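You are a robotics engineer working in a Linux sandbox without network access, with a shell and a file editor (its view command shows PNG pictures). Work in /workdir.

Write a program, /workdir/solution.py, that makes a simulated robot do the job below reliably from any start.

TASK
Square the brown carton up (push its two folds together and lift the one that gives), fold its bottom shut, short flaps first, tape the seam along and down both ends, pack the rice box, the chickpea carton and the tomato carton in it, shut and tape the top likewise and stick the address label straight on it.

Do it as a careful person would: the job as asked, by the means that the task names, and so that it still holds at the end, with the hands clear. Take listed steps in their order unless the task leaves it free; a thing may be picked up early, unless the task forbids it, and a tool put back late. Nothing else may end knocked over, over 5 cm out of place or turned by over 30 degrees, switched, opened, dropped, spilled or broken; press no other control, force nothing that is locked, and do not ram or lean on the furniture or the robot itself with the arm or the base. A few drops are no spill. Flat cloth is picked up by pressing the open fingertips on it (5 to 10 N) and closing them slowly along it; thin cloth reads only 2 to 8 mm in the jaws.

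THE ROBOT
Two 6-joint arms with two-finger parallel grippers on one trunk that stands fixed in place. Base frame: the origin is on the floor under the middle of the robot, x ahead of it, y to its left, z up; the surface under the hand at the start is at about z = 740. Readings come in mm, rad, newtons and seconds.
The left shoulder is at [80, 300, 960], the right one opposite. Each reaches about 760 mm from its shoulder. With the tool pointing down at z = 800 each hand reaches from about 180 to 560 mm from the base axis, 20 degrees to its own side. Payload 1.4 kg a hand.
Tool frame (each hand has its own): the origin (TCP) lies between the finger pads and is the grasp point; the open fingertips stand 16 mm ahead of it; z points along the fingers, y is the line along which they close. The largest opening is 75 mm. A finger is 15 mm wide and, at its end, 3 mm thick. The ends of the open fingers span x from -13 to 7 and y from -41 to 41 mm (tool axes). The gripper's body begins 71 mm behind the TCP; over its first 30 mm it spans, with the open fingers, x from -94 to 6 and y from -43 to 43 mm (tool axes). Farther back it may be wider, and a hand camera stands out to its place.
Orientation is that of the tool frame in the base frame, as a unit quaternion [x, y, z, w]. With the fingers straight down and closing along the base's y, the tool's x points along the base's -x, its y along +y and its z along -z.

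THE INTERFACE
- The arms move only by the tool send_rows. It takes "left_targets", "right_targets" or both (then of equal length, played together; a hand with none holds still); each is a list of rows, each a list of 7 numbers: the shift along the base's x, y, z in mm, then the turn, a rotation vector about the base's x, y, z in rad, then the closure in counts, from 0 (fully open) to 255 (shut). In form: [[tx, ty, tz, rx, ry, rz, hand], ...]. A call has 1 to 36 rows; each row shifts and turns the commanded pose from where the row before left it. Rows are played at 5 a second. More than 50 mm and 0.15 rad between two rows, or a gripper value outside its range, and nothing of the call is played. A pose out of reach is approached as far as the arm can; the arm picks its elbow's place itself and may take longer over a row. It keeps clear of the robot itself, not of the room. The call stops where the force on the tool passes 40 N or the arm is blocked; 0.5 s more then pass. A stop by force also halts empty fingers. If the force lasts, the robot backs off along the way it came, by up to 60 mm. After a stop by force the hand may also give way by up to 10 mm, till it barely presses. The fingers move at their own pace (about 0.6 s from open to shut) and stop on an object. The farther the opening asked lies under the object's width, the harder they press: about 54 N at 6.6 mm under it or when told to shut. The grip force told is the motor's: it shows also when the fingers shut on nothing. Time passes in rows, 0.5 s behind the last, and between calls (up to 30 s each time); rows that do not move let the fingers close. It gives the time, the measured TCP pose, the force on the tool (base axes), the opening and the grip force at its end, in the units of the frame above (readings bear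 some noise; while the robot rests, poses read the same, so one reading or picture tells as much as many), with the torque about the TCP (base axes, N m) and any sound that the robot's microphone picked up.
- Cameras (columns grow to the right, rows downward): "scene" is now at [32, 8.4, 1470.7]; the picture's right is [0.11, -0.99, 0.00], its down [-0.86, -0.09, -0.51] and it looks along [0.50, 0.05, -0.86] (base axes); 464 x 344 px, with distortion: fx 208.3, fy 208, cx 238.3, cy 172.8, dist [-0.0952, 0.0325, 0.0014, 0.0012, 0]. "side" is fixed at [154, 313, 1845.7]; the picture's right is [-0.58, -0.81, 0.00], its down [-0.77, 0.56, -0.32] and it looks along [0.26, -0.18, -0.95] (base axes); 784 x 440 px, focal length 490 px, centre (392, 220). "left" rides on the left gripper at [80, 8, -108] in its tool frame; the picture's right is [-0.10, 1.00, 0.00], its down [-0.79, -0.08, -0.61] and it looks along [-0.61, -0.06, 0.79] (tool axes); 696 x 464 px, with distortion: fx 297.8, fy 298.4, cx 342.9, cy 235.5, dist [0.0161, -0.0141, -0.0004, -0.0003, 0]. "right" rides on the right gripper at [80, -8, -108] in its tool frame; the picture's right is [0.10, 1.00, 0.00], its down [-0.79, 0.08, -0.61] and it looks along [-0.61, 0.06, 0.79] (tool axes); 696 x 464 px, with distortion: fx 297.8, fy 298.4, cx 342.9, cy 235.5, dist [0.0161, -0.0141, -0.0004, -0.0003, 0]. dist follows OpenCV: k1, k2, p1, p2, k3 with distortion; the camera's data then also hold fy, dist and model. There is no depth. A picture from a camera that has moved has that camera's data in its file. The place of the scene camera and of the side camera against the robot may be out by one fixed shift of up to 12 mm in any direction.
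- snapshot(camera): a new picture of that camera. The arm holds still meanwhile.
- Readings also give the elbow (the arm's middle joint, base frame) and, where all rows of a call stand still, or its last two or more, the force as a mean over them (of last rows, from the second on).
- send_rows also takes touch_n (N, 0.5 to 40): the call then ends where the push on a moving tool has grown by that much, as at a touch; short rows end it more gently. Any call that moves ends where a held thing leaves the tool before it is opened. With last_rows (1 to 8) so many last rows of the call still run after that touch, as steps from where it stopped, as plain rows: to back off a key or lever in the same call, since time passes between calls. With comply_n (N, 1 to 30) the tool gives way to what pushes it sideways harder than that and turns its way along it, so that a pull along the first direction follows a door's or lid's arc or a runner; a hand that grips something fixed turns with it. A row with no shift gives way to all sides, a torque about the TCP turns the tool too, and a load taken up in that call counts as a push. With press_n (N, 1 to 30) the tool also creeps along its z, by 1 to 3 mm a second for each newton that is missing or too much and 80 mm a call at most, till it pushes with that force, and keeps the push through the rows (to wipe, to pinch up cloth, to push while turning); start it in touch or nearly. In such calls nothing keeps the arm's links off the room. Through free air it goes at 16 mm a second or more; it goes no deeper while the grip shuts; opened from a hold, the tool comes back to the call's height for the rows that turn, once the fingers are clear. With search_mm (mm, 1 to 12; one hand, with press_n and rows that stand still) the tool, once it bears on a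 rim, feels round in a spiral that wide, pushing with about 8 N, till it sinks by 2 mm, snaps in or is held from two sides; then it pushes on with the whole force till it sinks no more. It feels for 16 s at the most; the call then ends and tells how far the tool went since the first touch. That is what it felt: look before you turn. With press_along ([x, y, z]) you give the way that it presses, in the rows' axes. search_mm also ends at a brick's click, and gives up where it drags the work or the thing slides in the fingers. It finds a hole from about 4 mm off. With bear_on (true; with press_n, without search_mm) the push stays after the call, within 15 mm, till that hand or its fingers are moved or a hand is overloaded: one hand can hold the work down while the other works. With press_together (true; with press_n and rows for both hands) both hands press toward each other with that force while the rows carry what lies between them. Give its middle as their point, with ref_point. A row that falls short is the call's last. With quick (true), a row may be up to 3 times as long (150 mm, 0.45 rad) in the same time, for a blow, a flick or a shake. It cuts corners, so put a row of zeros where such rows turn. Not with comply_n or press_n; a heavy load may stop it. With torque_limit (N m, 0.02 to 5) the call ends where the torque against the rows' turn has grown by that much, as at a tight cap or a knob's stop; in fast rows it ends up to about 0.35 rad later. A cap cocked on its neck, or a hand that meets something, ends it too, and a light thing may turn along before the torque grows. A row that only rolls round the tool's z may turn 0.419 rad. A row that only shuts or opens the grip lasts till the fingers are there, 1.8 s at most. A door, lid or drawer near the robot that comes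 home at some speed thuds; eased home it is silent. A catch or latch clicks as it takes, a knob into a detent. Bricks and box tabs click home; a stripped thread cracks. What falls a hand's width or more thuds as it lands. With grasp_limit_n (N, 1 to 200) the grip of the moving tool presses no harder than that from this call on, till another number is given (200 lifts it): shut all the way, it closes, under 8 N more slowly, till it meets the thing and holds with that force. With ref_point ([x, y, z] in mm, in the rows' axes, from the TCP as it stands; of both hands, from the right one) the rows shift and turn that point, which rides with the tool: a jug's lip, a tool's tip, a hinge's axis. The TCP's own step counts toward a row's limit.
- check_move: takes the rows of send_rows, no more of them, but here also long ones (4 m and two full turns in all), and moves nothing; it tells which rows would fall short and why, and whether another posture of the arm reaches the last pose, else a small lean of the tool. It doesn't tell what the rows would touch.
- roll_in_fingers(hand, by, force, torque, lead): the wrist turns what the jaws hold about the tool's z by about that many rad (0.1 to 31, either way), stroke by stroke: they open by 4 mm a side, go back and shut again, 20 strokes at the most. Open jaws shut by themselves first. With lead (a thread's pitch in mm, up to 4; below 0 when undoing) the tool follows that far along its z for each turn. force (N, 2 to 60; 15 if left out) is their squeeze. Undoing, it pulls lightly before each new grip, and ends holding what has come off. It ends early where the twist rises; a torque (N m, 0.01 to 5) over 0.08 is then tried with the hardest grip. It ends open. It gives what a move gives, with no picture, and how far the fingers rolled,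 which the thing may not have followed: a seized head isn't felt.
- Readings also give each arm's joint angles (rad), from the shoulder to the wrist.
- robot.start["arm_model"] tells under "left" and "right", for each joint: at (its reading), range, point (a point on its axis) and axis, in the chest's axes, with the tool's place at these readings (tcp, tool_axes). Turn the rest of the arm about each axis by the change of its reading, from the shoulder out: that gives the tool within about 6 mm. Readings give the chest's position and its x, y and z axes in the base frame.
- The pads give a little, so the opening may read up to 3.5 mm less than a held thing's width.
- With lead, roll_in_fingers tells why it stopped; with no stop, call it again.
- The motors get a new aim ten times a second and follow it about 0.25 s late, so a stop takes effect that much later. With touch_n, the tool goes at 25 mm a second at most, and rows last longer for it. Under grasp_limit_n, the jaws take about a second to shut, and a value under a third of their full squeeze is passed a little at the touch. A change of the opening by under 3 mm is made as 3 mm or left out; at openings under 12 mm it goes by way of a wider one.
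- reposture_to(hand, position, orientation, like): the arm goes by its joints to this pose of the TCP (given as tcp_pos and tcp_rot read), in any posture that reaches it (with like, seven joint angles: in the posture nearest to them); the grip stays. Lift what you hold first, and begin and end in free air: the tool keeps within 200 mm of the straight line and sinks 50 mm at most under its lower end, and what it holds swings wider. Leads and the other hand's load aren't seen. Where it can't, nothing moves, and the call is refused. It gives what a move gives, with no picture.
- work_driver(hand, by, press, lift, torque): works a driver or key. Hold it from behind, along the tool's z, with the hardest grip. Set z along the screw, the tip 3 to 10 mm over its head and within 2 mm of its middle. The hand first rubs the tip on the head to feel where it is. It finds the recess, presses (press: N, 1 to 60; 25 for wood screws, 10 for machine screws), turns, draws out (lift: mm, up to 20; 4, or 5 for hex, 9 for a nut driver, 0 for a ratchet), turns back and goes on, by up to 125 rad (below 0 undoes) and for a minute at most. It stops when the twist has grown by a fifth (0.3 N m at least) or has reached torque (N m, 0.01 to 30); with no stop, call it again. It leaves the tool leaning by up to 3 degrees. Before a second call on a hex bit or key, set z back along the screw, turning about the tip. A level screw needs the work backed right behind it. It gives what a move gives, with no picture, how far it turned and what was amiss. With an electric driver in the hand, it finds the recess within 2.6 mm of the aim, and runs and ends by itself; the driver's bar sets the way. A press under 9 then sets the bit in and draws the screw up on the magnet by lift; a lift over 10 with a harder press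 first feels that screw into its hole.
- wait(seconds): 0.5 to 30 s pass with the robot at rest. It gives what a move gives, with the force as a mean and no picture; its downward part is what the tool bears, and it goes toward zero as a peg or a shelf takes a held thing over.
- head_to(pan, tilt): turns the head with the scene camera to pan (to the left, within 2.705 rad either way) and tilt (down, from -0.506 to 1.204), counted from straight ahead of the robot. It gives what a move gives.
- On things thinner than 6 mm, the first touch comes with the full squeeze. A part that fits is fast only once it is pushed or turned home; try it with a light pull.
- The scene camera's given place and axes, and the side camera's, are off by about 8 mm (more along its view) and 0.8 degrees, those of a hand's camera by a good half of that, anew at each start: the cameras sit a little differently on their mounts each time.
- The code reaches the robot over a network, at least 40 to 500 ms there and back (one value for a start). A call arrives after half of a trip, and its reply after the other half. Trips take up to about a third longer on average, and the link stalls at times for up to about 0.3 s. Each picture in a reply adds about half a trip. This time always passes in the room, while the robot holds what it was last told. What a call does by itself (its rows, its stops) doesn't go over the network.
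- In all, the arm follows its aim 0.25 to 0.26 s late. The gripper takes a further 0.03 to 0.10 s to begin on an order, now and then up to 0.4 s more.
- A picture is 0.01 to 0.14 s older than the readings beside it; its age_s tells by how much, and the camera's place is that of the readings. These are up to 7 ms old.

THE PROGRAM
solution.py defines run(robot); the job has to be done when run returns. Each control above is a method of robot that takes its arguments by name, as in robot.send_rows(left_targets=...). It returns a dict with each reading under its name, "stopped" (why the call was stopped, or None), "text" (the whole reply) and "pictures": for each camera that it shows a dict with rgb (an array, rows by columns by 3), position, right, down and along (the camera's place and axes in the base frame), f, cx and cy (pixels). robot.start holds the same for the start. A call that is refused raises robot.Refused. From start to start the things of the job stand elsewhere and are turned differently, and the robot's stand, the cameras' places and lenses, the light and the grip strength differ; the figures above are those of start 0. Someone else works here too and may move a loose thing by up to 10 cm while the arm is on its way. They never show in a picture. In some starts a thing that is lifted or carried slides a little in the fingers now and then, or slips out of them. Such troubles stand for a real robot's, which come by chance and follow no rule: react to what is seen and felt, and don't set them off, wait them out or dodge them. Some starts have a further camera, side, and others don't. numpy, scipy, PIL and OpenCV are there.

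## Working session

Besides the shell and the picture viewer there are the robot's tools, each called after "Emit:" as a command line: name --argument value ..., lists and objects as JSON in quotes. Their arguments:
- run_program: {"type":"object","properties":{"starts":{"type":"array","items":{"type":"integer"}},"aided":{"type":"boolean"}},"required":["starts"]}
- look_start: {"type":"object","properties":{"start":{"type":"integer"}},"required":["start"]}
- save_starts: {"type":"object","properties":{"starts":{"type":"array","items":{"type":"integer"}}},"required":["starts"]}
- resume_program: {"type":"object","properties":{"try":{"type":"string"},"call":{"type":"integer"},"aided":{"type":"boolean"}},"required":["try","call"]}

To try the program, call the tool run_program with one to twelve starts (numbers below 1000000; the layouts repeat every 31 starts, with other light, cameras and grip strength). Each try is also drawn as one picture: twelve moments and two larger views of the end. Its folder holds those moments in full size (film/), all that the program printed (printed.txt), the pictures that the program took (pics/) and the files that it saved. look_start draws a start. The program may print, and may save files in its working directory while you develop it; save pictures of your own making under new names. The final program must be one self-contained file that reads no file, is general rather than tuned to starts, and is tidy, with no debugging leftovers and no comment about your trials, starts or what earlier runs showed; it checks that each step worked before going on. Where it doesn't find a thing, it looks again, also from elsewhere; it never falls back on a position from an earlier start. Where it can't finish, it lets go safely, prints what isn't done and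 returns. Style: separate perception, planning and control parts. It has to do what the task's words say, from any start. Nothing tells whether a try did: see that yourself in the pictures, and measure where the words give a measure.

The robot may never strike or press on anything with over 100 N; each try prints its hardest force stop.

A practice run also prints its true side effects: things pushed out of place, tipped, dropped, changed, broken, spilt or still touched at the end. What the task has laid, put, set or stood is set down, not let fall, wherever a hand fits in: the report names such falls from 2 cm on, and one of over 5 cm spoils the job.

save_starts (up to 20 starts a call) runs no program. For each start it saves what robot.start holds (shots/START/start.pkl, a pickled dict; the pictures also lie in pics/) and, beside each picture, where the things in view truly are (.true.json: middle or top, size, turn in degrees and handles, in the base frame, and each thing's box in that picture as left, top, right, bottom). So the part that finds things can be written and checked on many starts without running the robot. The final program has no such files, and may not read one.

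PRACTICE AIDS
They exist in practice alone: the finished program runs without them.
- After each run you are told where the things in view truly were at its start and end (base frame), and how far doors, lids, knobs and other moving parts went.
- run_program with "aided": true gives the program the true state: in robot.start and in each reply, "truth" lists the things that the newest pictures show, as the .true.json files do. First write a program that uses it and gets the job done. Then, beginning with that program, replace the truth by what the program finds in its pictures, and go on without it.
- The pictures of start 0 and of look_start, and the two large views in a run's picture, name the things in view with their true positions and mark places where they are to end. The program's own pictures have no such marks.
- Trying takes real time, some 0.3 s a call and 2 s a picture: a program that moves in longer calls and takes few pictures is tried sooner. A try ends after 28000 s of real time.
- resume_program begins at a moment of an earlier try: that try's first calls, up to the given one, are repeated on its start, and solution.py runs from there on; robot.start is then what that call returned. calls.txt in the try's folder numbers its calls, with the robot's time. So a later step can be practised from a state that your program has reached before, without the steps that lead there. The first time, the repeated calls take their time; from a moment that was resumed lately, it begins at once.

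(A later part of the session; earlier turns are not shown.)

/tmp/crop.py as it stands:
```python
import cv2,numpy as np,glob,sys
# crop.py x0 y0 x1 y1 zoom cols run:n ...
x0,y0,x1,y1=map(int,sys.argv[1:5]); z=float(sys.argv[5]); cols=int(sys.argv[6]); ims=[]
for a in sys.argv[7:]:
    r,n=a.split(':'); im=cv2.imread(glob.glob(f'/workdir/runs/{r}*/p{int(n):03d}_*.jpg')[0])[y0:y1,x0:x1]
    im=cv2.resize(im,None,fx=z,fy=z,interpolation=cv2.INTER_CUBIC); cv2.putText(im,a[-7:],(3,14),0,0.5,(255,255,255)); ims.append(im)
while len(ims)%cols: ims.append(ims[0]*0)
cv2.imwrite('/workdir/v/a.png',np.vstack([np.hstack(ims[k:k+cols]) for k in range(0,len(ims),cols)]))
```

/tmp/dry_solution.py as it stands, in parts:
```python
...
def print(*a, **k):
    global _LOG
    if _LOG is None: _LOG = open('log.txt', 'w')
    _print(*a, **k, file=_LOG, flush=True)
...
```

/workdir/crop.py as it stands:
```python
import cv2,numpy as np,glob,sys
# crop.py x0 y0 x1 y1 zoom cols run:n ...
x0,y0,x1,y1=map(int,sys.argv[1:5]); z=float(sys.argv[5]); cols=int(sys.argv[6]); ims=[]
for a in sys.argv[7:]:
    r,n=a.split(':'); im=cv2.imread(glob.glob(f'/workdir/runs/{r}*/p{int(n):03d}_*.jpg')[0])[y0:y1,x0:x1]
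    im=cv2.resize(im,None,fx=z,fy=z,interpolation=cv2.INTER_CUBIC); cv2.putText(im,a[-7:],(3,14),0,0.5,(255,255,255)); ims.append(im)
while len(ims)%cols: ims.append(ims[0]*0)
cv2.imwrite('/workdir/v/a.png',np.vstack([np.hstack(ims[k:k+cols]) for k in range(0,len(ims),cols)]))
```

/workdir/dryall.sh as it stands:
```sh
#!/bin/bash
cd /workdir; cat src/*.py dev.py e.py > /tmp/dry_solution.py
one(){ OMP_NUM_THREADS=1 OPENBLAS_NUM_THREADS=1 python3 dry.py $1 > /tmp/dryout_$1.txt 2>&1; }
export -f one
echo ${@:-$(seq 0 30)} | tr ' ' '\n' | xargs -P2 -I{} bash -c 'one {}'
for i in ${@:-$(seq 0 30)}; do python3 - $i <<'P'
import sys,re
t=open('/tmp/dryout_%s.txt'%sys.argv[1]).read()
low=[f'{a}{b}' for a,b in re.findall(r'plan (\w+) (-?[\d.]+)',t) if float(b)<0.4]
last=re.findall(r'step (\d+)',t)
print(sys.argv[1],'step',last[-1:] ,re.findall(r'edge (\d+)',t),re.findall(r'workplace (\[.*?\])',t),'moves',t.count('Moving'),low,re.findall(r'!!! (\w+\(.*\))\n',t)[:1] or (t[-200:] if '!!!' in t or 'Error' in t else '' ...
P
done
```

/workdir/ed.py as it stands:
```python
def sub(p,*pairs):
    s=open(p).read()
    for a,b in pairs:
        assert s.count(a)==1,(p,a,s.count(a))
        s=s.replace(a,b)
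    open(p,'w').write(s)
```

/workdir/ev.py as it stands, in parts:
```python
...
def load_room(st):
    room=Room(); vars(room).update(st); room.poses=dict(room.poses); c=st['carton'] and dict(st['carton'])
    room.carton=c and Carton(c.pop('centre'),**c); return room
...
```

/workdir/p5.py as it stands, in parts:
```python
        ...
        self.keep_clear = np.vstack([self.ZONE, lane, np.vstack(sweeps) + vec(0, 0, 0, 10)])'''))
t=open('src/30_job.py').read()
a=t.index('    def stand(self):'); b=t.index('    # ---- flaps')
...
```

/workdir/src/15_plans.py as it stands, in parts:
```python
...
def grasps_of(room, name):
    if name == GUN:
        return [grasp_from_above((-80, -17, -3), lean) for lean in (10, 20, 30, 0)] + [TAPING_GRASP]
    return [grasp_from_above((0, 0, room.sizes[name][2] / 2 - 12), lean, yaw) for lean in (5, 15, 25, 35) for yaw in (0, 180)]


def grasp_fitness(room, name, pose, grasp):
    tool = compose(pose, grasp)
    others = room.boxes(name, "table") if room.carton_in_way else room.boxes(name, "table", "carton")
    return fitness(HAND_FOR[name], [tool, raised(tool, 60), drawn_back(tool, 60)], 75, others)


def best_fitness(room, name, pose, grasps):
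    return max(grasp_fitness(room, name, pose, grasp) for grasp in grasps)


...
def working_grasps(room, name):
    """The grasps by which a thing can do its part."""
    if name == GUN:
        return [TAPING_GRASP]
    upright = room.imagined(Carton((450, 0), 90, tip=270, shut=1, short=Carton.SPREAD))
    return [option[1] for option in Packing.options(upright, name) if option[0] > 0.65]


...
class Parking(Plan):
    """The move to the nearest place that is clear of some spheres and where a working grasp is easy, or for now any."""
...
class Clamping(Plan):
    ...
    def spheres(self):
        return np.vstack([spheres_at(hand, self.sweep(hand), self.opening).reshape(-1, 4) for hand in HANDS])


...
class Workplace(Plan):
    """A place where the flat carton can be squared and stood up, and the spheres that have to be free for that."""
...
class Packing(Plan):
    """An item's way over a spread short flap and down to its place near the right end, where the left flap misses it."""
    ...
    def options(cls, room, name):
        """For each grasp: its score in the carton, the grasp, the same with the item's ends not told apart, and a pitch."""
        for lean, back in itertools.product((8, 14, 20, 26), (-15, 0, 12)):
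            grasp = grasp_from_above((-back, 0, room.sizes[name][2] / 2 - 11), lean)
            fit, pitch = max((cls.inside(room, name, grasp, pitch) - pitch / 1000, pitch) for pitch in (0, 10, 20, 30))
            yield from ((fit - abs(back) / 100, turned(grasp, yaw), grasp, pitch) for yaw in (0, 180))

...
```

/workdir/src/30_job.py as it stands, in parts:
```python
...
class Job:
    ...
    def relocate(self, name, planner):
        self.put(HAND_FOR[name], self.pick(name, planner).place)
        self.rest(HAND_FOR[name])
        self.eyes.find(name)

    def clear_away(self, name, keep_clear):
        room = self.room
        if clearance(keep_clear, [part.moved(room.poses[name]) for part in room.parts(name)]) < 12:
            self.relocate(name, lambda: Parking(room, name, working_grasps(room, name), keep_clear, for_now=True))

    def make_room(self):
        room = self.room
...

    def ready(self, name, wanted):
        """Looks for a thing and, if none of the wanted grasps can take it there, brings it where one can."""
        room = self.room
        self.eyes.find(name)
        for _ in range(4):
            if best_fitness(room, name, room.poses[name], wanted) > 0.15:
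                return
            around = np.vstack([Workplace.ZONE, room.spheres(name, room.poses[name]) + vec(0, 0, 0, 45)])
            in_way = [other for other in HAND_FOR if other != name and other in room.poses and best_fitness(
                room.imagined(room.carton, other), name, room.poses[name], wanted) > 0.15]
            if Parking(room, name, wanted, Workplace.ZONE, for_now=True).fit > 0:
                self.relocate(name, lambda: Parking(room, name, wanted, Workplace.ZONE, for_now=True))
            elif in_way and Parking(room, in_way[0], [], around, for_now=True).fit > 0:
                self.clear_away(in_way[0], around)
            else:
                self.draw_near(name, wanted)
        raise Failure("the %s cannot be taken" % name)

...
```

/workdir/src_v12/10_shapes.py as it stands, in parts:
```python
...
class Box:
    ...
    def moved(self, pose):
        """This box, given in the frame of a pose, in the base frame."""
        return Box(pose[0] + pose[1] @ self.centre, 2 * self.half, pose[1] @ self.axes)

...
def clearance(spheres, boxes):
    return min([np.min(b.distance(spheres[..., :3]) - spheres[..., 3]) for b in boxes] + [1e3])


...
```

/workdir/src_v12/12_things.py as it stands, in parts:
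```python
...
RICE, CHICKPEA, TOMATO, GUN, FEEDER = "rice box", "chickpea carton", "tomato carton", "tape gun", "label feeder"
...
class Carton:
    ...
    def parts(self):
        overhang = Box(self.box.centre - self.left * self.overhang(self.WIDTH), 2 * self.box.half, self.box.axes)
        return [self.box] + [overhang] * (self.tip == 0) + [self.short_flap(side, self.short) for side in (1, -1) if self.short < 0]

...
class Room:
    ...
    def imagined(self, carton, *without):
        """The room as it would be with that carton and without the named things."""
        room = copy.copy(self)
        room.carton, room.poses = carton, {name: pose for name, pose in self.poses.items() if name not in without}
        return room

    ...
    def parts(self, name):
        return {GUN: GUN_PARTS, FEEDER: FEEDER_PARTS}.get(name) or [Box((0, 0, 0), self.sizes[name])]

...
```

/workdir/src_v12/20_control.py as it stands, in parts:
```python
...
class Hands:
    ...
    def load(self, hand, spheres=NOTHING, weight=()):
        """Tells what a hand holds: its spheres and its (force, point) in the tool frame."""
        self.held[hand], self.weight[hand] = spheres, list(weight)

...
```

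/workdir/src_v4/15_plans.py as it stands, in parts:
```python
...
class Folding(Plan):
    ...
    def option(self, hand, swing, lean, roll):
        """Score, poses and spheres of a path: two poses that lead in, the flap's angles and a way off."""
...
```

```bash
cd /workdir; python3 - <<'EOF'
from ed import sub
sub('src/30_job.py',('''        if clearance(keep_clear, [part.moved(room.poses[name]) for part in room.parts(name)]) < 12:
            self.relocate(''','''        if clearance(keep_clear, [part.moved(room.poses[name]) for part in room.parts(name)]) < 12:
            if best_fitness(room, name, room.poses[name], grasps_of(room, name)) < 0.1:
                self.ready(name, grasps_of(room, name), keep_clear)
            self.relocate('''),
('''    def ready(self, name, wanted):
        """Looks''','''    def ready(self, name, wanted, keep_clear=Workplace.ZONE):
        """Looks'''),
('''            around = np.vstack([Workplace.ZONE, room.spheres(name''','''            around = np.vstack([keep_clear, room.spheres(name'''),
('''            if Parking(room, name, wanted, Workplace.ZONE, for_now=True).fit > 0:
                self.relocate(name, lambda: Parking(room, name, wanted, Workplace.ZONE, for_now=True))''',
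'''            if Parking(room, name, wanted, keep_clear, for_now=True).fit > 0:
                self.relocate(name, lambda: Parking(room, name, wanted, keep_clear, for_now=True))'''))
EOF
cat > t92.py <<'EOF'
exec(open('/workdir/ev.py').read())
st=pickle.load(open('runs/093_start331/state006.pkl','rb')); room=load_room(st['room'])
print(room.edge)
for n in (CHICKPEA,RICE): print(n,[round(grasp_fitness(room,n,room.poses[n],g),2) for g in grasps_of(room,n)])
W=Workplace(room,(472,0),90)
r2=room.imagined(room.carton,RICE)
print('w/o rice',best_fitness(r2,CHICKPEA,room.poses[CHICKPEA],grasps_of(room,CHICKPEA)))
for n in (CHICKPEA,RICE):
    P=Parking(room,n,working_grasps(room,n),W.keep_clear,True); print(n,P.fit,getattr(P,'place',[0])[0])
EOF
python3 t92.py
```

```text
266.0
chickpea carton [np.float64(-4.2), np.float64(-0.16), np.float64(-4.35), np.float64(-0.14), np.float64(-4.5), np.float64(-0.12), np.float64(-4.65), np.float64(-0.11)]
rice box [np.float64(0.2), np.float64(-4.06), np.float64(0.27), np.float64(-4.23), np.float64(0.35), np.float64(-4.41), np.float64(0.35), np.float64(-4.58)]
w/o rice 1.0
chickpea carton 0.0 0
rice box 0.35289958345082895 [440. 420. 760.]
```

```bash
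cd /workdir; for d in runs/0[6-9]*; do awk -v d=$(basename $d) '/^=== MARK/{k=$5; n=$3} /lost what it held/{print d, "step",k, prev2; print "        ", prev} /^ *[0-9]+ t/{prev2=prev; prev=$0}' $d/log.txt 2>/dev/null; done | sed -E 's/ +/ /g' | cut -c1-250; ls -d runs/0[6-9]* | wc -l
```

```text
063_start144 step 1 13 t 23.4 | l [429 205 848] e[-0.9 -0.4 -3.5] r[0 1 0] F[2 0 -4] o56.1 
 14 t 25.1 | l [496 289 868] e[0. 0. 0.] r[0 0 0] F[2 0 0] o44.3 stopped in row 4 (left hand): the held thing left the tool; the commanded pose is now the measured one
063_start144 step 6 148 t335.0 | l [443 -33 917] e[21.5 -17.4 26.7] r[-5 -7 -2] F[-2 3 19] o74.8 
 149 t336.8 | r [495 -363 1122] e[0. 0. 0.] r[0 0 0] F[-1 0 0] o0.0 heard: thud ; stopped in row 3 (right hand): the held thing left the tool; the commanded pose is now the measured one
068_start124 step 1 26 t 43.5 | r [423 -394 770] e[0.6 0.1 -0.2] r[0 0 0] F[-2 1 1] o54.3 
 27 t 44.7 | r [425 -395 840] e[0. 0. 0.] r[0 0 0] F[0 0 0] o45.0 stopped in row 3 (right hand): the held thing left the tool; the commanded pose is now the measured one
068_start148 step 1 26 t 43.0 | r [401 -457 768] e[-0.6 0.5 -0.8] r[0 0 0] F[0 0 0] o54.0 
 27 t 44.7 | r [402 -457 838] e[0. 0. 0.] r[0 0 0] F[1 -1 0] o43.9 stopped in row 3 (right hand): the held thing left the tool; the commanded pose is now the measured one
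069_start124 step 9 304 t585.1 | l [353 549 843] e[0.6 -0.3 -2.3] r[0 0 0] F[1 1 -3] o56.1 
 305 t587.2 | l [394 501 891] e[0. 0. 0.] r[0 0 0] F[0 -1 0] o38.1 stopped in row 4 (left hand): the held thing left the tool; the commanded pose is now the measured one
069_start124 step 11 339 t645.8 | r [543 -437 844] e[-1.1 1.1 -2.7] r[0 0 0] F[-2 0 -2] o54.3 
 340 t648.6 | r [532 -405 890] e[0. 0. 0.] r[0 0 0] F[4 -1 1] o24.6 stopped in row 4 (right hand): the held thing left the tool; the commanded pose is now the measured one
069_start124 step 11 355 t676.2 | r [540 -464 845] e[2. -1.3 -2.4] r[0 0 0] F[-5 0 -2] o54.0 
 356 t681.8 | r [463 -295 1018] e[0. 0. 0.] r[0 0 0] F[1 1 0] o36.0 heard: thud ; stopped in row 22 (right hand): the held thing left the tool; the commanded pose is now the measured one
076_start200 step 1 27 t 54.1 | r [452 -455 833] e[-1. 0.3 -5. ] r[0 0 0] F[1 0 -2] o53.8 
 28 t 56.7 | r [540 -461 833] e[0. 0. 0.] r[0 0 0] F[-1 0 0] o43.1 stopped in row 9 (right hand): the held thing left the tool; the commanded pose is now the measured one
077_start210 step 9 303 t710.1 | l [477 371 762] e[0.9 -1.3 2.1] r[0 0 0] F[2 -1 3] o56.2 
 304 t711.8 | l [479 369 833] e[0. 0. 0.] r[0 0 0] F[0 -1 0] o24.4 stopped in row 3 (left hand): the held thing left the tool; the commanded pose is now the measured one
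077_start210 step 10 337 t778.8 | l [341 301 767] e[0.5 1.1 -0.3] r[0 0 0] F[0 -1 6] o55.8 
 338 t780.4 | l [344 301 836] e[0. 0. 0.] r[0 0 0] F[0 1 -1] o34.4 stopped in row 3 (left hand): the held thing left the tool; the commanded pose is now the measured one
079_start221 step 13 431 t899.0 | r [420 -660 843] e[-4. -0.7 -3.7] r[-1 1 0] F[1 -2 -4] o21.8 
 432 t901.1 | r [488 -637 851] e[0. 0. 0.] r[0 0 0] F[0 -1 1] o0.0 stopped in row 7 (right hand): the held thing left the tool; the commanded pose is now the measured one
079_start221 step 13 453 t938.3 | r [469 -631 841] e[-6.8 -4.5 -3.7] r[-2 1 -1] F[-1 1 -4] o21.8 
 454 t944.9 | r [614 -448 976] e[0. 0. 0.] r[0 0 0] F[0 0 0] o0.0 stopped in row 28 (right hand): the held thing left the tool; the commanded pose is now the measured one
079_start225 step 1 26 t 49.5 | r [454 -398 767] e[-0.1 0.3 0.1] r[0 0 0] F[0 0 3] o53.8 
 27 t 50.9 | r [455 -399 838] e[0. 0. 0.] r[0 0 0] F[0 0 0] o0.0 stopped in row 3 (right hand): the held thing left the tool; the commanded pose is now the measured one
079_start238 step 11 386 t762.9 | r [355 -509 833] e[-2.7 -1.7 -1.3] r[1 0 0] F[0 0 -3] o54.5 
 387 t765.5 | r [415 -351 932] e[0. 0. 0.] r[0 0 0] F[1 0 0] o15.0 heard: thud ; stopped in row 8 (right hand): the held thing left the tool; the commanded pose is now the measured one
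079_start238 step 11 401 t783.5 | r [416 -397 834] e[-1.8 0.9 -1.7] r[0 1 0] F[1 0 -3] o54.5 
 402 t788.0 | r [467 -332 949] e[0. 0. 0.] r[0 0 0] F[1 0 0] o14.5 heard: thud ; stopped in row 16 (right hand): the held thing left the tool; the commanded pose is now the measured one
081_start232 step 1 13 t 36.3 | r [516 -324 839] e[-1.2 1.7 -3.3] r[0 0 0] F[2 0 -2] o53.7 
 14 t 37.8 | r [468 -386 837] e[0. 0. 0.] r[0 0 0] F[2 -2 0] o32.7 stopped in row 4 (right hand): the held thing left the tool; the commanded pose is now the measured one
088_start232 step 1 12 t 26.7 | l [413 353 768] e[-0.8 0.8 -1.6] r[0 -1 0] F[1 0 4] o56.1 
 13 t 28.4 | l [414 354 838] e[0. 0. 0.] r[0 0 0] F[0 0 0] o36.9 stopped in row 3 (left hand): the held thing left the tool; the commanded pose is now the measured one
088_start232 step 1 38 t 89.4 | r [516 -325 839] e[-1.2 -1.9 -3.4] r[0 0 0] F[3 0 -2] o53.7 
 39 t 92.2 | r [362 -463 832] e[0. 0. 0.] r[0 0 0] F[1 0 0] o18.9 stopped in row 7 (right hand): the held thing left the tool; the commanded pose is now the measured one
088_start234 step 6 233 t537.2 | l [135 565 990] e[-0.1 0.1 0.7] r[0 0 0] F[-1 2 1] o0.0 
 234 t539.8 | r [455 143 1123] e[0. 0. 0.] r[0 0 0] F[-1 -1 1] o0.0 heard: snap, thud, thud ; stopped in row 9 (right hand): the held thing left the tool; the commanded pose is now the measured one
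088_start249 step 15 613 t1353.5 | r [393 -671 836] e[-5.1 -0.8 -3.7] r[0 1 0] F[0 0 -4] o21.8 
 614 t1356.7 | r [497 -340 825] e[0. 0. 0.] r[0 0 0] F[3 0 0] o0.0 stopped in row 12 (right hand): the held thing left the tool; the commanded pose is now the measured one
093_start314 step 9 317 t672.4 | l [401 497 772] e[-2.2 1.4 -0. ] r[0 0 0] F[0 0 1] o56.1 
 318 t674.0 | l [402 501 844] e[0. 0. 0.] r[0 0 0] F[-1 -1 0] o40.2 stopped in row 4 (left hand): the held thing left the tool; the commanded pose is now the measured one
093_start319 step 11 365 t853.3 | r [537 -510 843] e[-2. 2.2 -2.1] r[0 0 0] F[-3 2 -2] o53.7 
 366 t856.4 | r [494 -262 951] e[0. 0. 0.] r[0 0 0] F[2 -1 1] o13.8 stopped in row 8 (right hand): the held thing left the tool; the commanded pose is now the measured one
093_start332 step 1 30 t 56.8 | l [544 421 836] e[-6.1 2.5 -4.7] r[0 1 0] F[-3 0 -2] o55.6 
 31 t 58.5 | l [548 419 795] e[0. 0. 0.] r[0 0 0] F[-2 -1 1] o25.5 stopped in row 4 (left hand): the held thing left the tool; the commanded pose is now the measured one
093_start332 step 6 209 t502.5 | l [135 565 990] e[0.8 -0.8 0.7] r[0 0 0] F[0 -1 -1] o74.9 
 210 t504.3 | r [492 -381 1192] e[-2.2 -0.8 2. ] r[0 0 0] F[-2 0 0] o0.0 
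126
```

```bash
cd /workdir; awk '/^=== MARK/{k=$5} k==6' runs/093_start332/log.txt | sed -E 's/ +/ /g' | cut -c1-230 | grep -B8 -A22 "lost what" | head -50; python3 - <<'EOF'
exec(open('/workdir/ev.py').read())
for f in sorted(glob.glob('runs/093_start332/p*.pkl'))[-6:]:
    d=pickle.load(open(f,'rb')); print(f, {k:v for k,v in d['truth'].get('red tape gun',{}).items() if k!='box'})
EOF
```

```text
 roller [-157.5 -0. 1.5] off [0. 0. 5.]
205 picture scene
 ROLLER seen [-175.5 -1.5 1.5] 0.86 true [-171.2 -0.8 3.5] carton off [-1. -2.] 0.4
206 t492.4 | r [487 -341 1082] e[0. 0. 0.] r[0 0 0] F[0 -1 1] o0.0 stopped in row 6 (right hand): the held thing left the tool; the commanded pose is now the measured one
207 t494.1 | l [448 -60 948] e[16.5 -24.8 29.3] r[-8 -5 -2] F[1 -1 2] o74.9 | r [487 -341 1082] e[0. 0.1 -0.1] r[0 0 0] F[0 1 0] o0.0 
208 t495.8 | l [448 -60 993] e[16.9 -24.4 28.1] r[-8 -4 -2] F[-1 0 -1] o74.9 
209 t502.5 | l [135 565 990] e[0.8 -0.8 0.7] r[0 0 0] F[0 -1 -1] o74.9 
210 t504.3 | r [492 -381 1192] e[-2.2 -0.8 2. ] r[0 0 0] F[-2 0 0] o0.0 
!!! Dropped('the right hand lost what it held')
211 t505.8 | r [470 -384 1227] e[0.4 -1.4 0.2] r[0 0 0] F[1 0 1] o0.0 
212 t510.3 | r [135 -565 990] e[-1.4 0.5 3.7] r[0 0 0] F[0 2 0] o0.0 
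213 picture scene
 saw tape [ 475 -572 77] [0.04, 0.02] ERR [ -3.8 7. -20. ] -7
215 picture scene
 saw tape [ 475 -587 74] [0.06, -0.01] ERR [ -3.6 -8.3 -20. ] -10
217 picture scene
 saw tape [ 542 -576 141] [0.32, -0.12] ERR [ 62.7 2.6 -20. ] 55
219 picture scene
 C=0 tip 90 [ 454.9 -124.6] 96.3 (50.0, 50.0) (3859 0.72 0.83) 
220 picture scene
 saw tape [ 481 -589 71] [0.04, -0.14] ERR [ 1.6 -10.2 -20. ] -14
222 picture scene
 saw tape [ 535 -619 29] [0.09, -0.35] ERR [ 55.6 -39.6 -20. ] -55
224 picture scene
 saw tape [ 538 -578 136] [0.27, -0.19] ERR [ 58.6 0.7 -20. ] 51
!!! Failure('the tape gun is not to be seen')
226 picture scene
 C=0 tip 90 [ 454.9 -125. ] 96.1 (50.0, 50.0) (3851 0.72 0.83) 
227 picture scene
 saw tape [ 538 -610 29] [0.06, -0.36] ERR [ 58.6 -31.1 -20. ] -56
229 picture scene
runs/093_start332/p229_scene.pkl {'name': 'red tape gun', 'centre': [479.0, -579.0, 789.0], 'size': [307.0, 125.0, 58.0], 'yaw': 85.0, 'tilt': 90, 'foot_top_z': [676.0, 903.0], 'handles': [[471.0, -672.0, 772.0]]}
runs/093_start332/p231_scene.pkl {'name': 'red tape gun', 'centre': [479.0, -579.0, 789.0], 'size': [307.0, 125.0, 58.0], 'yaw': 85.0, 'tilt': 90, 'foot_top_z': [676.0, 903.0], 'handles': [[471.0, -672.0, 772.0]]}
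runs/093_start332/p233_scene.pkl {'name': 'red tape gun', 'centre': [479.0, -579.0, 789.0], 'size': [307.0, 125.0, 58.0], 'yaw': 85.0, 'tilt': 90, 'foot_top_z': [676.0, 903.0], 'handles': [[471.0, -672.0, 772.0]]}
runs/093_start332/p234_scene.pkl {'name': 'red tape gun', 'centre': [479.0, -579.0, 789.0], 'size': [307.0, 125.0, 58.0], 'yaw': 85.0, 'tilt': 90, 'foot_top_z': [676.0, 903.0], 'handles': [[471.0, -672.0, 772.0]]}
runs/093_start332/p236_scene.pkl {'name': 'red tape gun', 'centre': [479.0, -579.0, 789.0], 'size': [307.0, 125.0, 58.0], 'yaw': 85.0, 'tilt': 90, 'foot_top_z': [676.0, 903.0], 'handles': [[471.0, -672.0, 772.0]]}
runs/093_start332/p238_scene.pkl {'name': 'red tape gun', 'centre': [479.0, -579.0, 789.0], 'size': [307.0, 125.0, 58.0], 'yaw': 85.0, 'tilt': 90, 'foot_top_z': [676.0, 903.0], 'handles': [[471.0, -672.0, 772.0]]}
```

```bash
cd /workdir; (./dryall.sh 21 5 13 24 > /tmp/dryall.txt 2>&1 &); sed -n 1,215p src/14_eyes.py
```

```text
# ---------------------------------------------------------------- perception: finding the things

# The cameras are checked on the robot itself: on its top, and on the end of a finger (tool frame, y from its pad).
PLATFORM = Box((45, 0, 892), (224, 816, 0)).corners()[::2]
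FINGER_END = np.array([(5.4, 0, 16), (-2.7, 0, 16), (5.4, 2.6, 16), (-26, 0, -10), (6, 7.6, -10), (6, 0, -10)])
COLOUR_OF = {RICE: "orange", CHICKPEA: "yellow", TOMATO: "red"}
STRIPE = 9.0  # an item's face is pale along one edge


def appearance(name, pose, size):
    """Pairs of a colour and the solids that show it, each hiding those before it; the last is the sharpest."""
    def box(centre, measures):
        return Box(centre, measures).moved(pose).corners()

    if name == GUN:
        roll = compose(pose, (GUN_PARTS[1].centre, np.eye(3)))
        return [("orange", [disc(roll[0], 55, roll[1], 48)]),
                ("red", [box((-89, -16.7, 0), (128, 23, 34)), disc(roll[0] + 26 * roll[1][:, 2], 37, roll[1])])]
    if name == FEEDER:
        return [("dark", [box((0, 26, -39), (106, 108, 72))]), ("white", [box((0, 0, 0), LABEL + (0,))[::2]])]
    return [(COLOUR_OF[name], [box((0, 0, 0), size)])]


def layers_of(name, pose, size, evidence):
    """The same with the evidence for each colour; an item also has to stand out from what is around it."""
    layers = [(evidence[colour], solids) for colour, solids in appearance(name, pose, size)]
    if name in ITEMS:
        return [(-layers[0][0], [Box((0, 0, 0), size + vec(44, 44, 0)).moved(pose).corners()])] + layers
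    return layers


def evidence_for(name, colours, rim):
    if name in ITEMS:
        return {COLOUR_OF[name]: colours.filled(COLOUR_OF[name], rim, rim)}
    if name == FEEDER:
        return {"dark": colours["dark"], "white": colours.filled("white", rim + 3)}
    return {colour: colours.filled(colour, 3) for colour in ("orange", "red")}


def placed(x):
    """A pose from x, y, heading and height, and from two tilts if they are given."""
    return vec(x[0], x[1], x[3]), turn(EZ, x[2]) @ pose_of([0, 0, 0, *x[4:], 0, 0, 0])[1]


def parameters(pose):
    return vec(pose[0][0], pose[0][1], heading(pose[1][:, 0]), pose[0][2])


class Eyes:
    """Looks with the head's camera and the hands' ones, and tells the room what it finds."""
    TILT = 1.1

    def __init__(self, hands, room):
        self.hands, self.room = hands, room
        self.mounts, self.greys, self.pan = {}, {}, None
        self.brown = None  # where the scene camera sees the carton's colour without the carton

    def scene(self, pan=0.0):
        if pan != self.pan:
            self.hands.robot.head_to(pan=pan, tilt=self.TILT)
            self.count()  # DEV
            self.pan = pan
        picture = self.hands.picture("scene")
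        if "scene" not in self.mounts:
            self.check_head(View(picture, 1.0))
        view = View(picture, 1.0, self.mounts["scene"])
        return view, Colours(view, view.covered(self.arms(), 10), self.greys["scene"])

    def hand_view(self, hand):
        view = View(self.hands.picture(hand), 0.6, self.mounts[hand])
        return view, Colours(view, self.behind_fingers(view, hand), self.greys[hand])

    def behind_fingers(self, view, hand):
        return view.covered(self.hands.spheres(hand)[:2 * len(FINGER) + 12], 1)

    def arms(self):
        """Spheres that fill both arms down to their feet."""
        feet = [np.append(ARM[hand].base + EZ * height, 45) for hand in HANDS for height in (-40, 70)]
        return np.vstack([whole_arm(hand, self.hands.spheres(hand)) for hand in HANDS] + feet)

    # ---- the first look

    def survey(self):
        self.mounts.pop("scene", None)
        view, colours = self.scene()
        self.room.edge = self.table_edge(view, colours)
        self.room.carton = self.flat_carton(view, colours)
        self.room.poses.clear()
        for name in (GUN, FEEDER, *ITEMS):
            self.find(name, (view, colours))
        things = self.room.carton.solids() + [solid for name in self.room.poses for solid in self.solids(name)]
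        before_table = view.on_level(view.pixels(), TABLE)[..., 0] < self.room.edge + 6
        brown = (colours["card"] > -0.2) & colours.known & (cv2.dilate(view.mask(things), np.ones((9, 9))) == 0)
        self.brown = before_table | (cv2.dilate(brown.astype(np.uint8), np.ones((3, 3))) > 0)

    def check_head(self, view):
        warm, hidden = view.rgb @ vec(1.5, 0, -1), view.covered(self.arms(), 0) | ~view.inside
        evidence = (1.7 - warm / np.median(warm[~hidden & (view.mask([PLATFORM]) > 0)])) * ~hidden
        self.calibrate("scene", view, hidden, evidence, [PLATFORM], (7, 7, 10, 0.6, 0.6, 0.6))

    def check_hand(self, hand):
        view, (p, R) = View(self.hands.picture(hand), 0.6), self.hands.pose(hand)
        ends = [(FINGER_END + EY * self.hands.opening(hand) / 2) * vec(1, side, 1) @ R.T + p for side in (1, -1)]
        self.calibrate(hand, view, self.behind_fingers(view, hand) | ~view.inside, -1.2 * np.log(view.rgb.sum(2) + 20),
                       ends, (4, 4, 5, 0.45, 0.45, 0.45))

    def calibrate(self, camera, view, hidden, evidence, solids, leeway):
        """Finds how a camera sits on its mount, and how it shows the grey table."""
        def shown(error):
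            p, R = compose(compose(view.told, inverse(pose_of(error))), inverse(view.told))
            return [solid @ R.T + p for solid in solids]

        mount, found = snap(view, evidence.astype(np.float32), shown, np.zeros(6), leeway, 13)
        print('   mount', camera, mount, round(found, 2))  # DEV
        pixels = view.rgb[(view.mask([Box((520, 0, TABLE), (300, 900, 0)).corners()]) > 0) & ~hidden]
        warm = (pixels[:, 0] - pixels[:, 2]) / (pixels[:, 0] + pixels[:, 2] + 10)
        pixels = pixels[warm < np.percentile(warm, 10) + 0.08]
        self.greys[camera] = np.median(pixels[pixels[:, 1] > 0.7 * np.median(pixels[:, 1])], 0)
        self.mounts[camera] = mount if found > 0.25 else np.zeros(6)

    @staticmethod
    def table_edge(view, colours):
        share = np.mean(view.sample(colours["grey"], grid((206, -400, TABLE), 2 * EX, 4 * EY, 140, 200)) > 0, 1)
        return 206.0 + 2 * np.argmax(np.minimum(share[:-12], share[12:]) > 0.15)

    def flat_carton(self, view, colours):
        card, grey = colours["card"], colours["grey"]

        def look(x):
            carton = Carton(x[:2], x[2], flat=True)
            return [(grey, [Box(carton.box.centre, 2 * carton.box.half + (50, 50, 0), x[2]).corners()]), (card, carton.solids())]

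        _, mean, x = search(view, look, [(450, 80, psi) for psi in range(50, 135, 8)], 70)
        x, found = snap(view, card, lambda x: look(x)[1][1], x, (20, 20, 5), 7)
        print('   flat carton', x, round(mean, 2), round(found, 2))  # DEV
        if mean < 0.4 or found < 0.35:
            raise Failure("the flat carton is not to be seen")
        return Carton(x[:2], x[2], flat=True)

    # ---- loose things

    def solids(self, name):
        return [solid for _, solids in appearance(name, self.room.poses[name], self.room.sizes.get(name)) for solid in solids]

    def on_table(self, name, sight=None):
        """Looks for a thing all over the table; the head turns if it does not show straight ahead."""
        aside = 0.6 * SIDE[HAND_FOR.get(name, "left")]
        far_out = name in self.room.poses and abs(self.room.poses[name][0][1]) > 660
        pans = (aside, 0.0, -aside) if far_out else (0.0, aside, -aside)
        return any(self.locate(name, *(sight if sight and not pan else self.scene(pan))) for pan in pans)

    def find(self, name, sight=None):
        if not self.on_table(name, sight):
            raise Failure("the %s is not to be seen" % name)

    def locate(self, name, view, colours):
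        room, size = self.room, self.room.sizes.get(name)
        height = TABLE + (GUN_HEIGHT if name == GUN else FEEDER_HEIGHT if name == FEEDER else size[2] / 2)
        others = [solid for other in room.poses if other != name and (name == GUN or other not in ITEMS) for solid in self.solids(other)]
        free = (view.mask(others + (room.carton.solids() if room.carton_in_way else [])) == 0) \
            & (np.abs(view.on_level(view.pixels(), height)[..., 0] - room.edge - 230) < 330)
        evidence = {colour: image * free for colour, image in evidence_for(name, colours, 2).items()}

        def look(x):
            return layers_of(name, placed(x), size, evidence)

        turns = range(-175, 180 if name == GUN else 0, 10)
        x = search(view, look, [(450, y, yaw, height) for y in (-450, 0, 450) for yaw in turns], 90)[2]
        _, mean, x = search(view, look, [x + vec(0, 0, yaw, 0) for yaw in range(-12, 13, 3)], 6)
        x, _ = snap(view, look(x)[-1][0], lambda x: look(x)[-1][1], x, (10, 10, 4, 0.01), 3)
        coloured = slide(view, look(x)[-1:], 0)[1]
        self.told(name, x, mean, coloured)  # DEV
        outline = np.vstack([solid for _, solids in look(x)[-2 + (name in ITEMS):] for solid in solids])
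        if mean < {GUN: 0.3, FEEDER: 0.45}.get(name, 0.55) or coloured < 0.05 or not view.shows(outline):
            return False
        if name in ITEMS and name in room.poses:
            before = heading(room.poses[name][1][:, 0])
            x[2] = before + wrap(x[2] - before, 180)
        room.poses[name] = placed(x)
        return True

    def close_up(self, hand, name, within):
        """A thing's pose as the hand's readings would have it, or None if it is not so near to where it was thought to be."""
        view, colours = self.hand_view(hand)
        size, evidence, guess = self.room.sizes.get(name), evidence_for(name, colours, 10), parameters(self.room.poses[name])
        heights, leeway = (range(-21, 22, 7), (8, 2.5, 2.5)) if name == GUN else ((0,), (6, 1.5, 1.5))
        _, mean, x = search(view, lambda x: layers_of(name, placed(x), size, evidence),
                            [guess + vec(0, 0, yaw, height) for yaw in (-12, -6, 0, 6, 12) for height in heights], 40)
        if name in ITEMS:
            size, evidence = size - STRIPE * EY, {COLOUR_OF[name]: colours.filled(COLOUR_OF[name], 5)}
        evidence = layers_of(name, placed(x), size, evidence)[-1][0]

        def solids(x):
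            return appearance(name, placed(x), size)[-1][1]

        x, found = snap(view, evidence, solids, np.append(x, (0, 0)), (12, 12, 6, *leeway), 15)
        p, R = placed(x)
        if name in ITEMS:
            bands = [np.median(view.sample(view.rgb[..., 1], grid(p + R @ (size * vec(-0.3, side / 2, 0.5)), R[:, 0] * 2,
                                                                  R[:, 1] * side, 30, 19)), 0) for side in (1, -1)]
            pale = [np.mean(band[1:6]) - np.mean(band[12:]) for band in bands]
            p = p + R[:, 1] * STRIPE / 2 * np.sign(pale[0] - pale[1])
        self.told(name, np.concatenate([p[:2], x[2:]]), mean, found)  # DEV
        if found < 0.3 or mean + found < 0.8 or np.linalg.norm(x[:2] - guess[:2]) > within:
            return None
        return p, turn(EZ, x[2])

    def label_close_up(self, guess):
        """The same for the label on its feeder, which lies level: a tilt that it shows is one of the hand."""
        view, colours = self.hand_view("left")
        evidence, guess = evidence_for(FEEDER, colours, 0), parameters(guess)
        _, mean, x = search(view, lambda x: layers_of(FEEDER, placed(x), None, evidence),
                            [guess + vec(0, 0, 0, height) for height in range(-28, 29, 7)], 40)
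```

```bash
cd /workdir; awk '/^=== MARK/{k=$5} k==11' runs/093_start319/log.txt | sed -E 's/ +/ /g' | cut -c1-200 | grep -A60 "lost what" | grep -v "picture" | head -48
```

```text
!!! Dropped('the right hand lost what it held')
367 t858.0 | r [491 -265 1006] e[3.8 0.8 0. ] r[0 -1 0] F[-2 0 0] o0.0 
368 t862.9 | r [135 -565 990] e[-4.6 -0.7 0.6] r[1 -1 0] F[0 -1 1] o0.0 
 saw toma [ 531 -341 -32] [0.68, 0.29] ERR [ 18.7 -10.9 -28. ] -73
 C=0 tip 270 [422. 7.6] 87.9 (6515 0.77 0.77) 
 saw toma [ 531 -341 -32] [0.67, 0.29] ERR [ 18.5 -10.9 -28. ] -73
 saw toma [ 530 -341 -32] [0.67, 0.29] ERR [ 18.5 -10.9 -28. ] -73
 C=0 tip 270 [421.9 7.6] 87.9 (6511 0.77 0.77) 
 plan Packing 0.99
374 t871.0 | r [522 -335 842] e[12.4 -0.7 1.5] r[0 -3 -1] F[-2 0 2] o75.1 
 saw toma [ 544 -328 165] [0.54, 0.24] ERR [ 26.7 -11.3 -29.7] -58
376 t876.0 | r [135 -565 990] e[-12.1 1.1 -2. ] r[2 3 0] F[-1 -1 0] o75.1 
 saw toma [ 528 -334 -45] [0.66, 0.22] ERR [ 28.7 -1.1 -28. ] -85
 plan Packing 0.99
378 t881.3 | r [520 -327 842] e[0.7 -0.9 1.2] r[0 0 0] F[-3 -1 0] o75.1 
 saw toma [ 519 -341 127] [0.82, 0.44] ERR [19.4 -8.5 -7.4] 86
380 t883.5 | r [515 -335 837] e[-0.9 0.5 -1.5] r[0 0 0] F[-2 0 0] o75.1 
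 saw toma [ 506 -353 136] [0.8, 0.48] ERR [ 7.1 -20.1 -4.7] -69
382 t885.5 | r [503 -350 825] e[-0.4 0.1 -1.5] r[0 0 0] F[2 0 0] o75.1 
383 t887.2 | r [506 -353 790] e[0.8 -0.4 0.7] r[0 0 0] F[0 0 -1] o75.1 
384 t890.0 | r [506 -353 790] e[2.3 1.1 0.4] r[0 -1 0] F[0 0 2] o40.0 
385 t892.1 | r [506 -353 790] e[1.2 0.1 0.5] r[0 0 0] F[-1 0 0] o74.8 
386 t893.4 | r [506 -353 865] e[1. 1.1 -1.8] r[0 0 0] F[2 -1 -1] o74.8 
!!! Failure('the tomato carton is not in the fingers as it should be')
387 t895.1 | r [505 -350 918] e[0.9 0.6 -0.6] r[0 0 0] F[0 0 -1] o74.8 
388 t899.4 | r [135 -565 990] e[0. -0.6 1. ] r[0 0 0] F[1 -2 1] o74.8 
 C=0 tip 270 [422. 7.6] 87.9 (6516 0.77 0.79) 
 saw toma [ 514 -340 -44] [0.75, 0.42] ERR [ 18.3 -3.7 -20. ] 85
 saw toma [ 514 -340 -44] [0.75, 0.42] ERR [ 18.3 -3.7 -20. ] 85
!!! ne 1851, in persist
 return step()
 File "solution.py", line 1842, in <lambda>
 *[("pack the " + name, lambda name=name: self.pack(name)) for name in ITEMS],
 ~~~~~~~~~^^^^^^
 File "solution.py", line 2299, in pack
 self.ready(name, working_grasps(room, name))
 ~~~~~~~~~~^^^^^^^^^^^^^^^^^^^^^^^^^^^^^^^^^^
 File "solution.py", line 2008, in ready
 if best_fitness(room, name, room.poses[name], wanted) > 0.15:
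 ~~~~~~~~~~~~^^^^^^^^^^^^^^^^^^^^^^^^^^^^^^^^^^^^^^
 File "solution.py", line 1044, in best_fitness
 return max(grasp_fitness(room, name, pose, grasp) for grasp in grasps)
ValueError: max() iterable argument is empty
```

```bash
cd /workdir; grep -n "^class Packing" -A52 src/15_plans.py; cat /tmp/dryall.txt
```

```text
531:class Packing(Plan):
532-    """An item's way over a spread short flap and down to its place near the right end, where the left flap misses it."""
533-    PLACES = {RICE: (1, 0), CHICKPEA: (-1, 0), TOMATO: (0, 42)}  # the side of the carton, and the height of what lies below
534-    ALONG, ACROSS, TILT = -47.0, 42.0, 13.0
535-
536-    def __init__(self, room, name):
537-        _, self.grasp, *self.choice = self.choose(
538-            self.options(room, name), lambda o: min(o[0], grasp_fitness(room, name, room.poses[name], o[1])))
539-
540-    @classmethod
541-    def options(cls, room, name):
542-        """For each grasp: its score in the carton, the grasp, the same with the item's ends not told apart, and a pitch."""
543-        for lean, back in itertools.product((8, 14, 20, 26), (-15, 0, 12)):
544-            grasp = grasp_from_above((-back, 0, room.sizes[name][2] / 2 - 11), lean)
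545-            fit, pitch = max((cls.inside(room, name, grasp, pitch) - pitch / 1000, pitch) for pitch in (0, 10, 20, 30))
546-            yield from ((fit - abs(back) / 100, turned(grasp, yaw), grasp, pitch) for yaw in (0, 180))
547-
548-    @classmethod
549-    def way(cls, room, name, grasp, pitch):
550-        """The tool's poses; near a wall the item tilts so that the hand stays clear."""
551-        c, side, (away, floor) = room.carton, SIDE[HAND_FOR[name]], cls.PLACES[name]
552-        poses, over = [], 188 - floor
553-        for along, across, height, nose in ((side * 190, 0, over, pitch), (side * 50, 0, over - 15, pitch),
554-                                            (-33, 0.5, 70, pitch / 2), (-35, 1, 45, 0), (cls.ALONG, 1, 0, 0)):
555-            R = turn(c.left, -cls.TILT * across * away) @ turn(EZ, heading(-side * c.left)) @ turn(EY, -nose)
556-            low = np.min(room.parts(name)[0].corners() @ R[2])
557-            poses.append(compose((c.point(along, across * away * cls.ACROSS, TABLE + 2 * c.BOARD + floor + height - low), R), grasp))
558-        return poses
559-
560-    @classmethod
561-    def inside(cls, room, name, grasp, pitch):
562-        hand, way = HAND_FOR[name], cls.way(room, name, grasp, pitch)
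563-        spheres, shell = spheres_at(hand, way, 56), room.carton.shell()
564-        gaps = clearance(spheres[:3], shell), clearance(spheres[3:], shell[1:3] + shell[4:])
565-        return min(1.0, reach(hand, way) / 0.25, min(gaps) / 15)
566-
567-
568-class Filling(Plan):
569-    """A place where the upright carton can be packed and shut."""
570-    PLACES = [(xy, 90) for xy in ((420, 0), (435, 0), (450, 0), (470, -20))]
571-
572-    def __init__(self, room):
573-        c = self.carton = room.carton
574-        spread = room.imagined(c.but(short=c.SPREAD))
575-        self.fit = min(Spreading(room).fit, long_flap_fit(room, 1),
576-                       *[max(option[0] for option in Packing.options(spread, name)) - 0.1 for name in ITEMS])
577-
578-
579-def turned(pose, yaw):
580-    return compose((np.zeros(3), turn(EZ, yaw)), pose)
581-
582-
583-# ---- tape and label
```

```bash
cd /workdir; python3 - <<'EOF'
from ed import sub
sub('src/15_plans.py',('''    return [option[1] for option in Packing.options(upright, name) if option[0] > 0.65]
''','''    options = list(Packing.options(upright, name))
    enough = min(0.65, max(option[0] for option in options) - 0.1)
    return [option[1] for option in options if option[0] > enough]
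'''))
EOF
sleep 45; cat /tmp/dryall.txt; pgrep -f dry.py | wc -l
```

```text
1
```

```bash
cd /workdir; python3 crop.py 290 60 464 210 4 2 093_start332:213 093_start319:369; cat /tmp/dryall.txt
```

```text
(no output)
```

View /workdir/v/a.png

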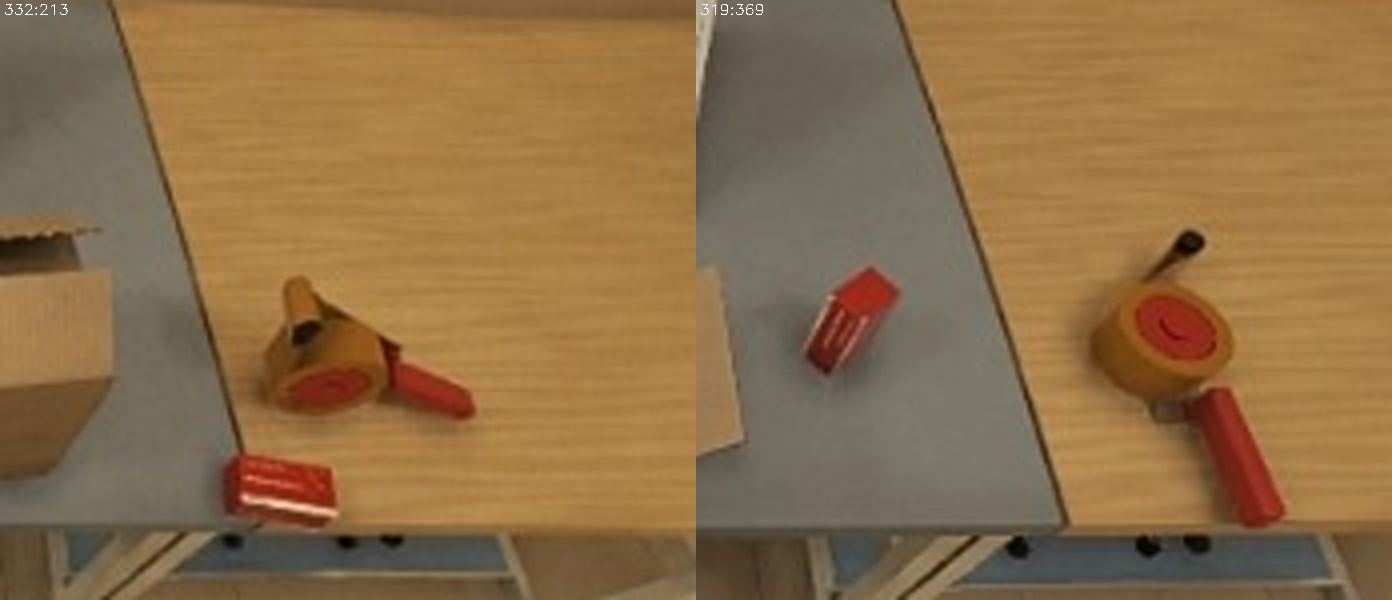

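```bash
cd /workdir; sleep 20; cat /tmp/dryall.txt; pgrep -af dry.py; tail -n 3 /tmp/dryout_{21,5,13,24}.txt | cut -c1-200
```

```text
21 step ['16'] ['268'] ['[472. -25.  90.]'] moves 1 ['Parking0.06']  []
5 step ['16'] ['276'] ['[472. -25.  90.]'] moves 1 []  []
13 step ['16'] ['378'] ['[472. -25.  90.]'] moves 1 ['Parking0.39', 'Parking0.39']  []
24 step ['16'] ['270'] ['[472. -25.  90.]'] moves 1 []  []
==> /tmp/dryout_21.txt <==
183 {'right REACH': ((0.02), 3, [1.22, 1.59, 0.52, -0.64, 0.38, -1.71], [433.0, 224.0, 897.0])}
265 {'left table': (-3, 3)}
calls 431 t 942.0999999999999

==> /tmp/dryout_5.txt <==
171 {'right REACH': ((0.02), 3, [1.22, 1.59, 0.52, -0.64, 0.38, -1.71], [433.0, 224.0, 897.0])}
253 {'left table': (-3, 3)}
calls 430 t 950.1999999999997

==> /tmp/dryout_13.txt <==
195 {'right REACH': ((0.02), 3, [1.22, 1.59, 0.52, -0.64, 0.38, -1.71], [433.0, 224.0, 897.0])}
285 {'left table': (-3, 3)}
calls 462 t 998.1999999999991

==> /tmp/dryout_24.txt <==
179 {'right REACH': ((0.02), 3, [1.22, 1.59, 0.52, -0.64, 0.38, -1.71], [433.0, 224.0, 897.0])}
261 {'left table': (-3, 3)}
calls 438 t 958.3999999999996
```

```bash
cd /workdir && cat mk.sh && cat clean.sh && cat e.py && ./mk.sh && wc -l solution.py src/*.py
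```

```text
#!/bin/bash
# dev build without extra pictures
cd /workdir; cat src/*.py | grep -v -E '(peek\(\)|H\.picture\("[a-z]+"\))  # DEV' > solution.py; cat dev.py e.py >> solution.py
#!/bin/bash
cd /workdir; cat src/*.py | grep -v '# DEV' > ${1:-solution.py}; python3 -m py_compile ${1:-solution.py}
def exp(robot):
    steps(Job(robot), tries=1 if DRY else 3)
  2763 solution.py
   133 src/00_base.py
   179 src/05_camera.py
   150 src/10_shapes.py
   171 src/12_things.py
   327 src/14_eyes.py
   701 src/15_plans.py
   169 src/20_control.py
   769 src/30_job.py
    16 src/40_run.py
  5378 total
```

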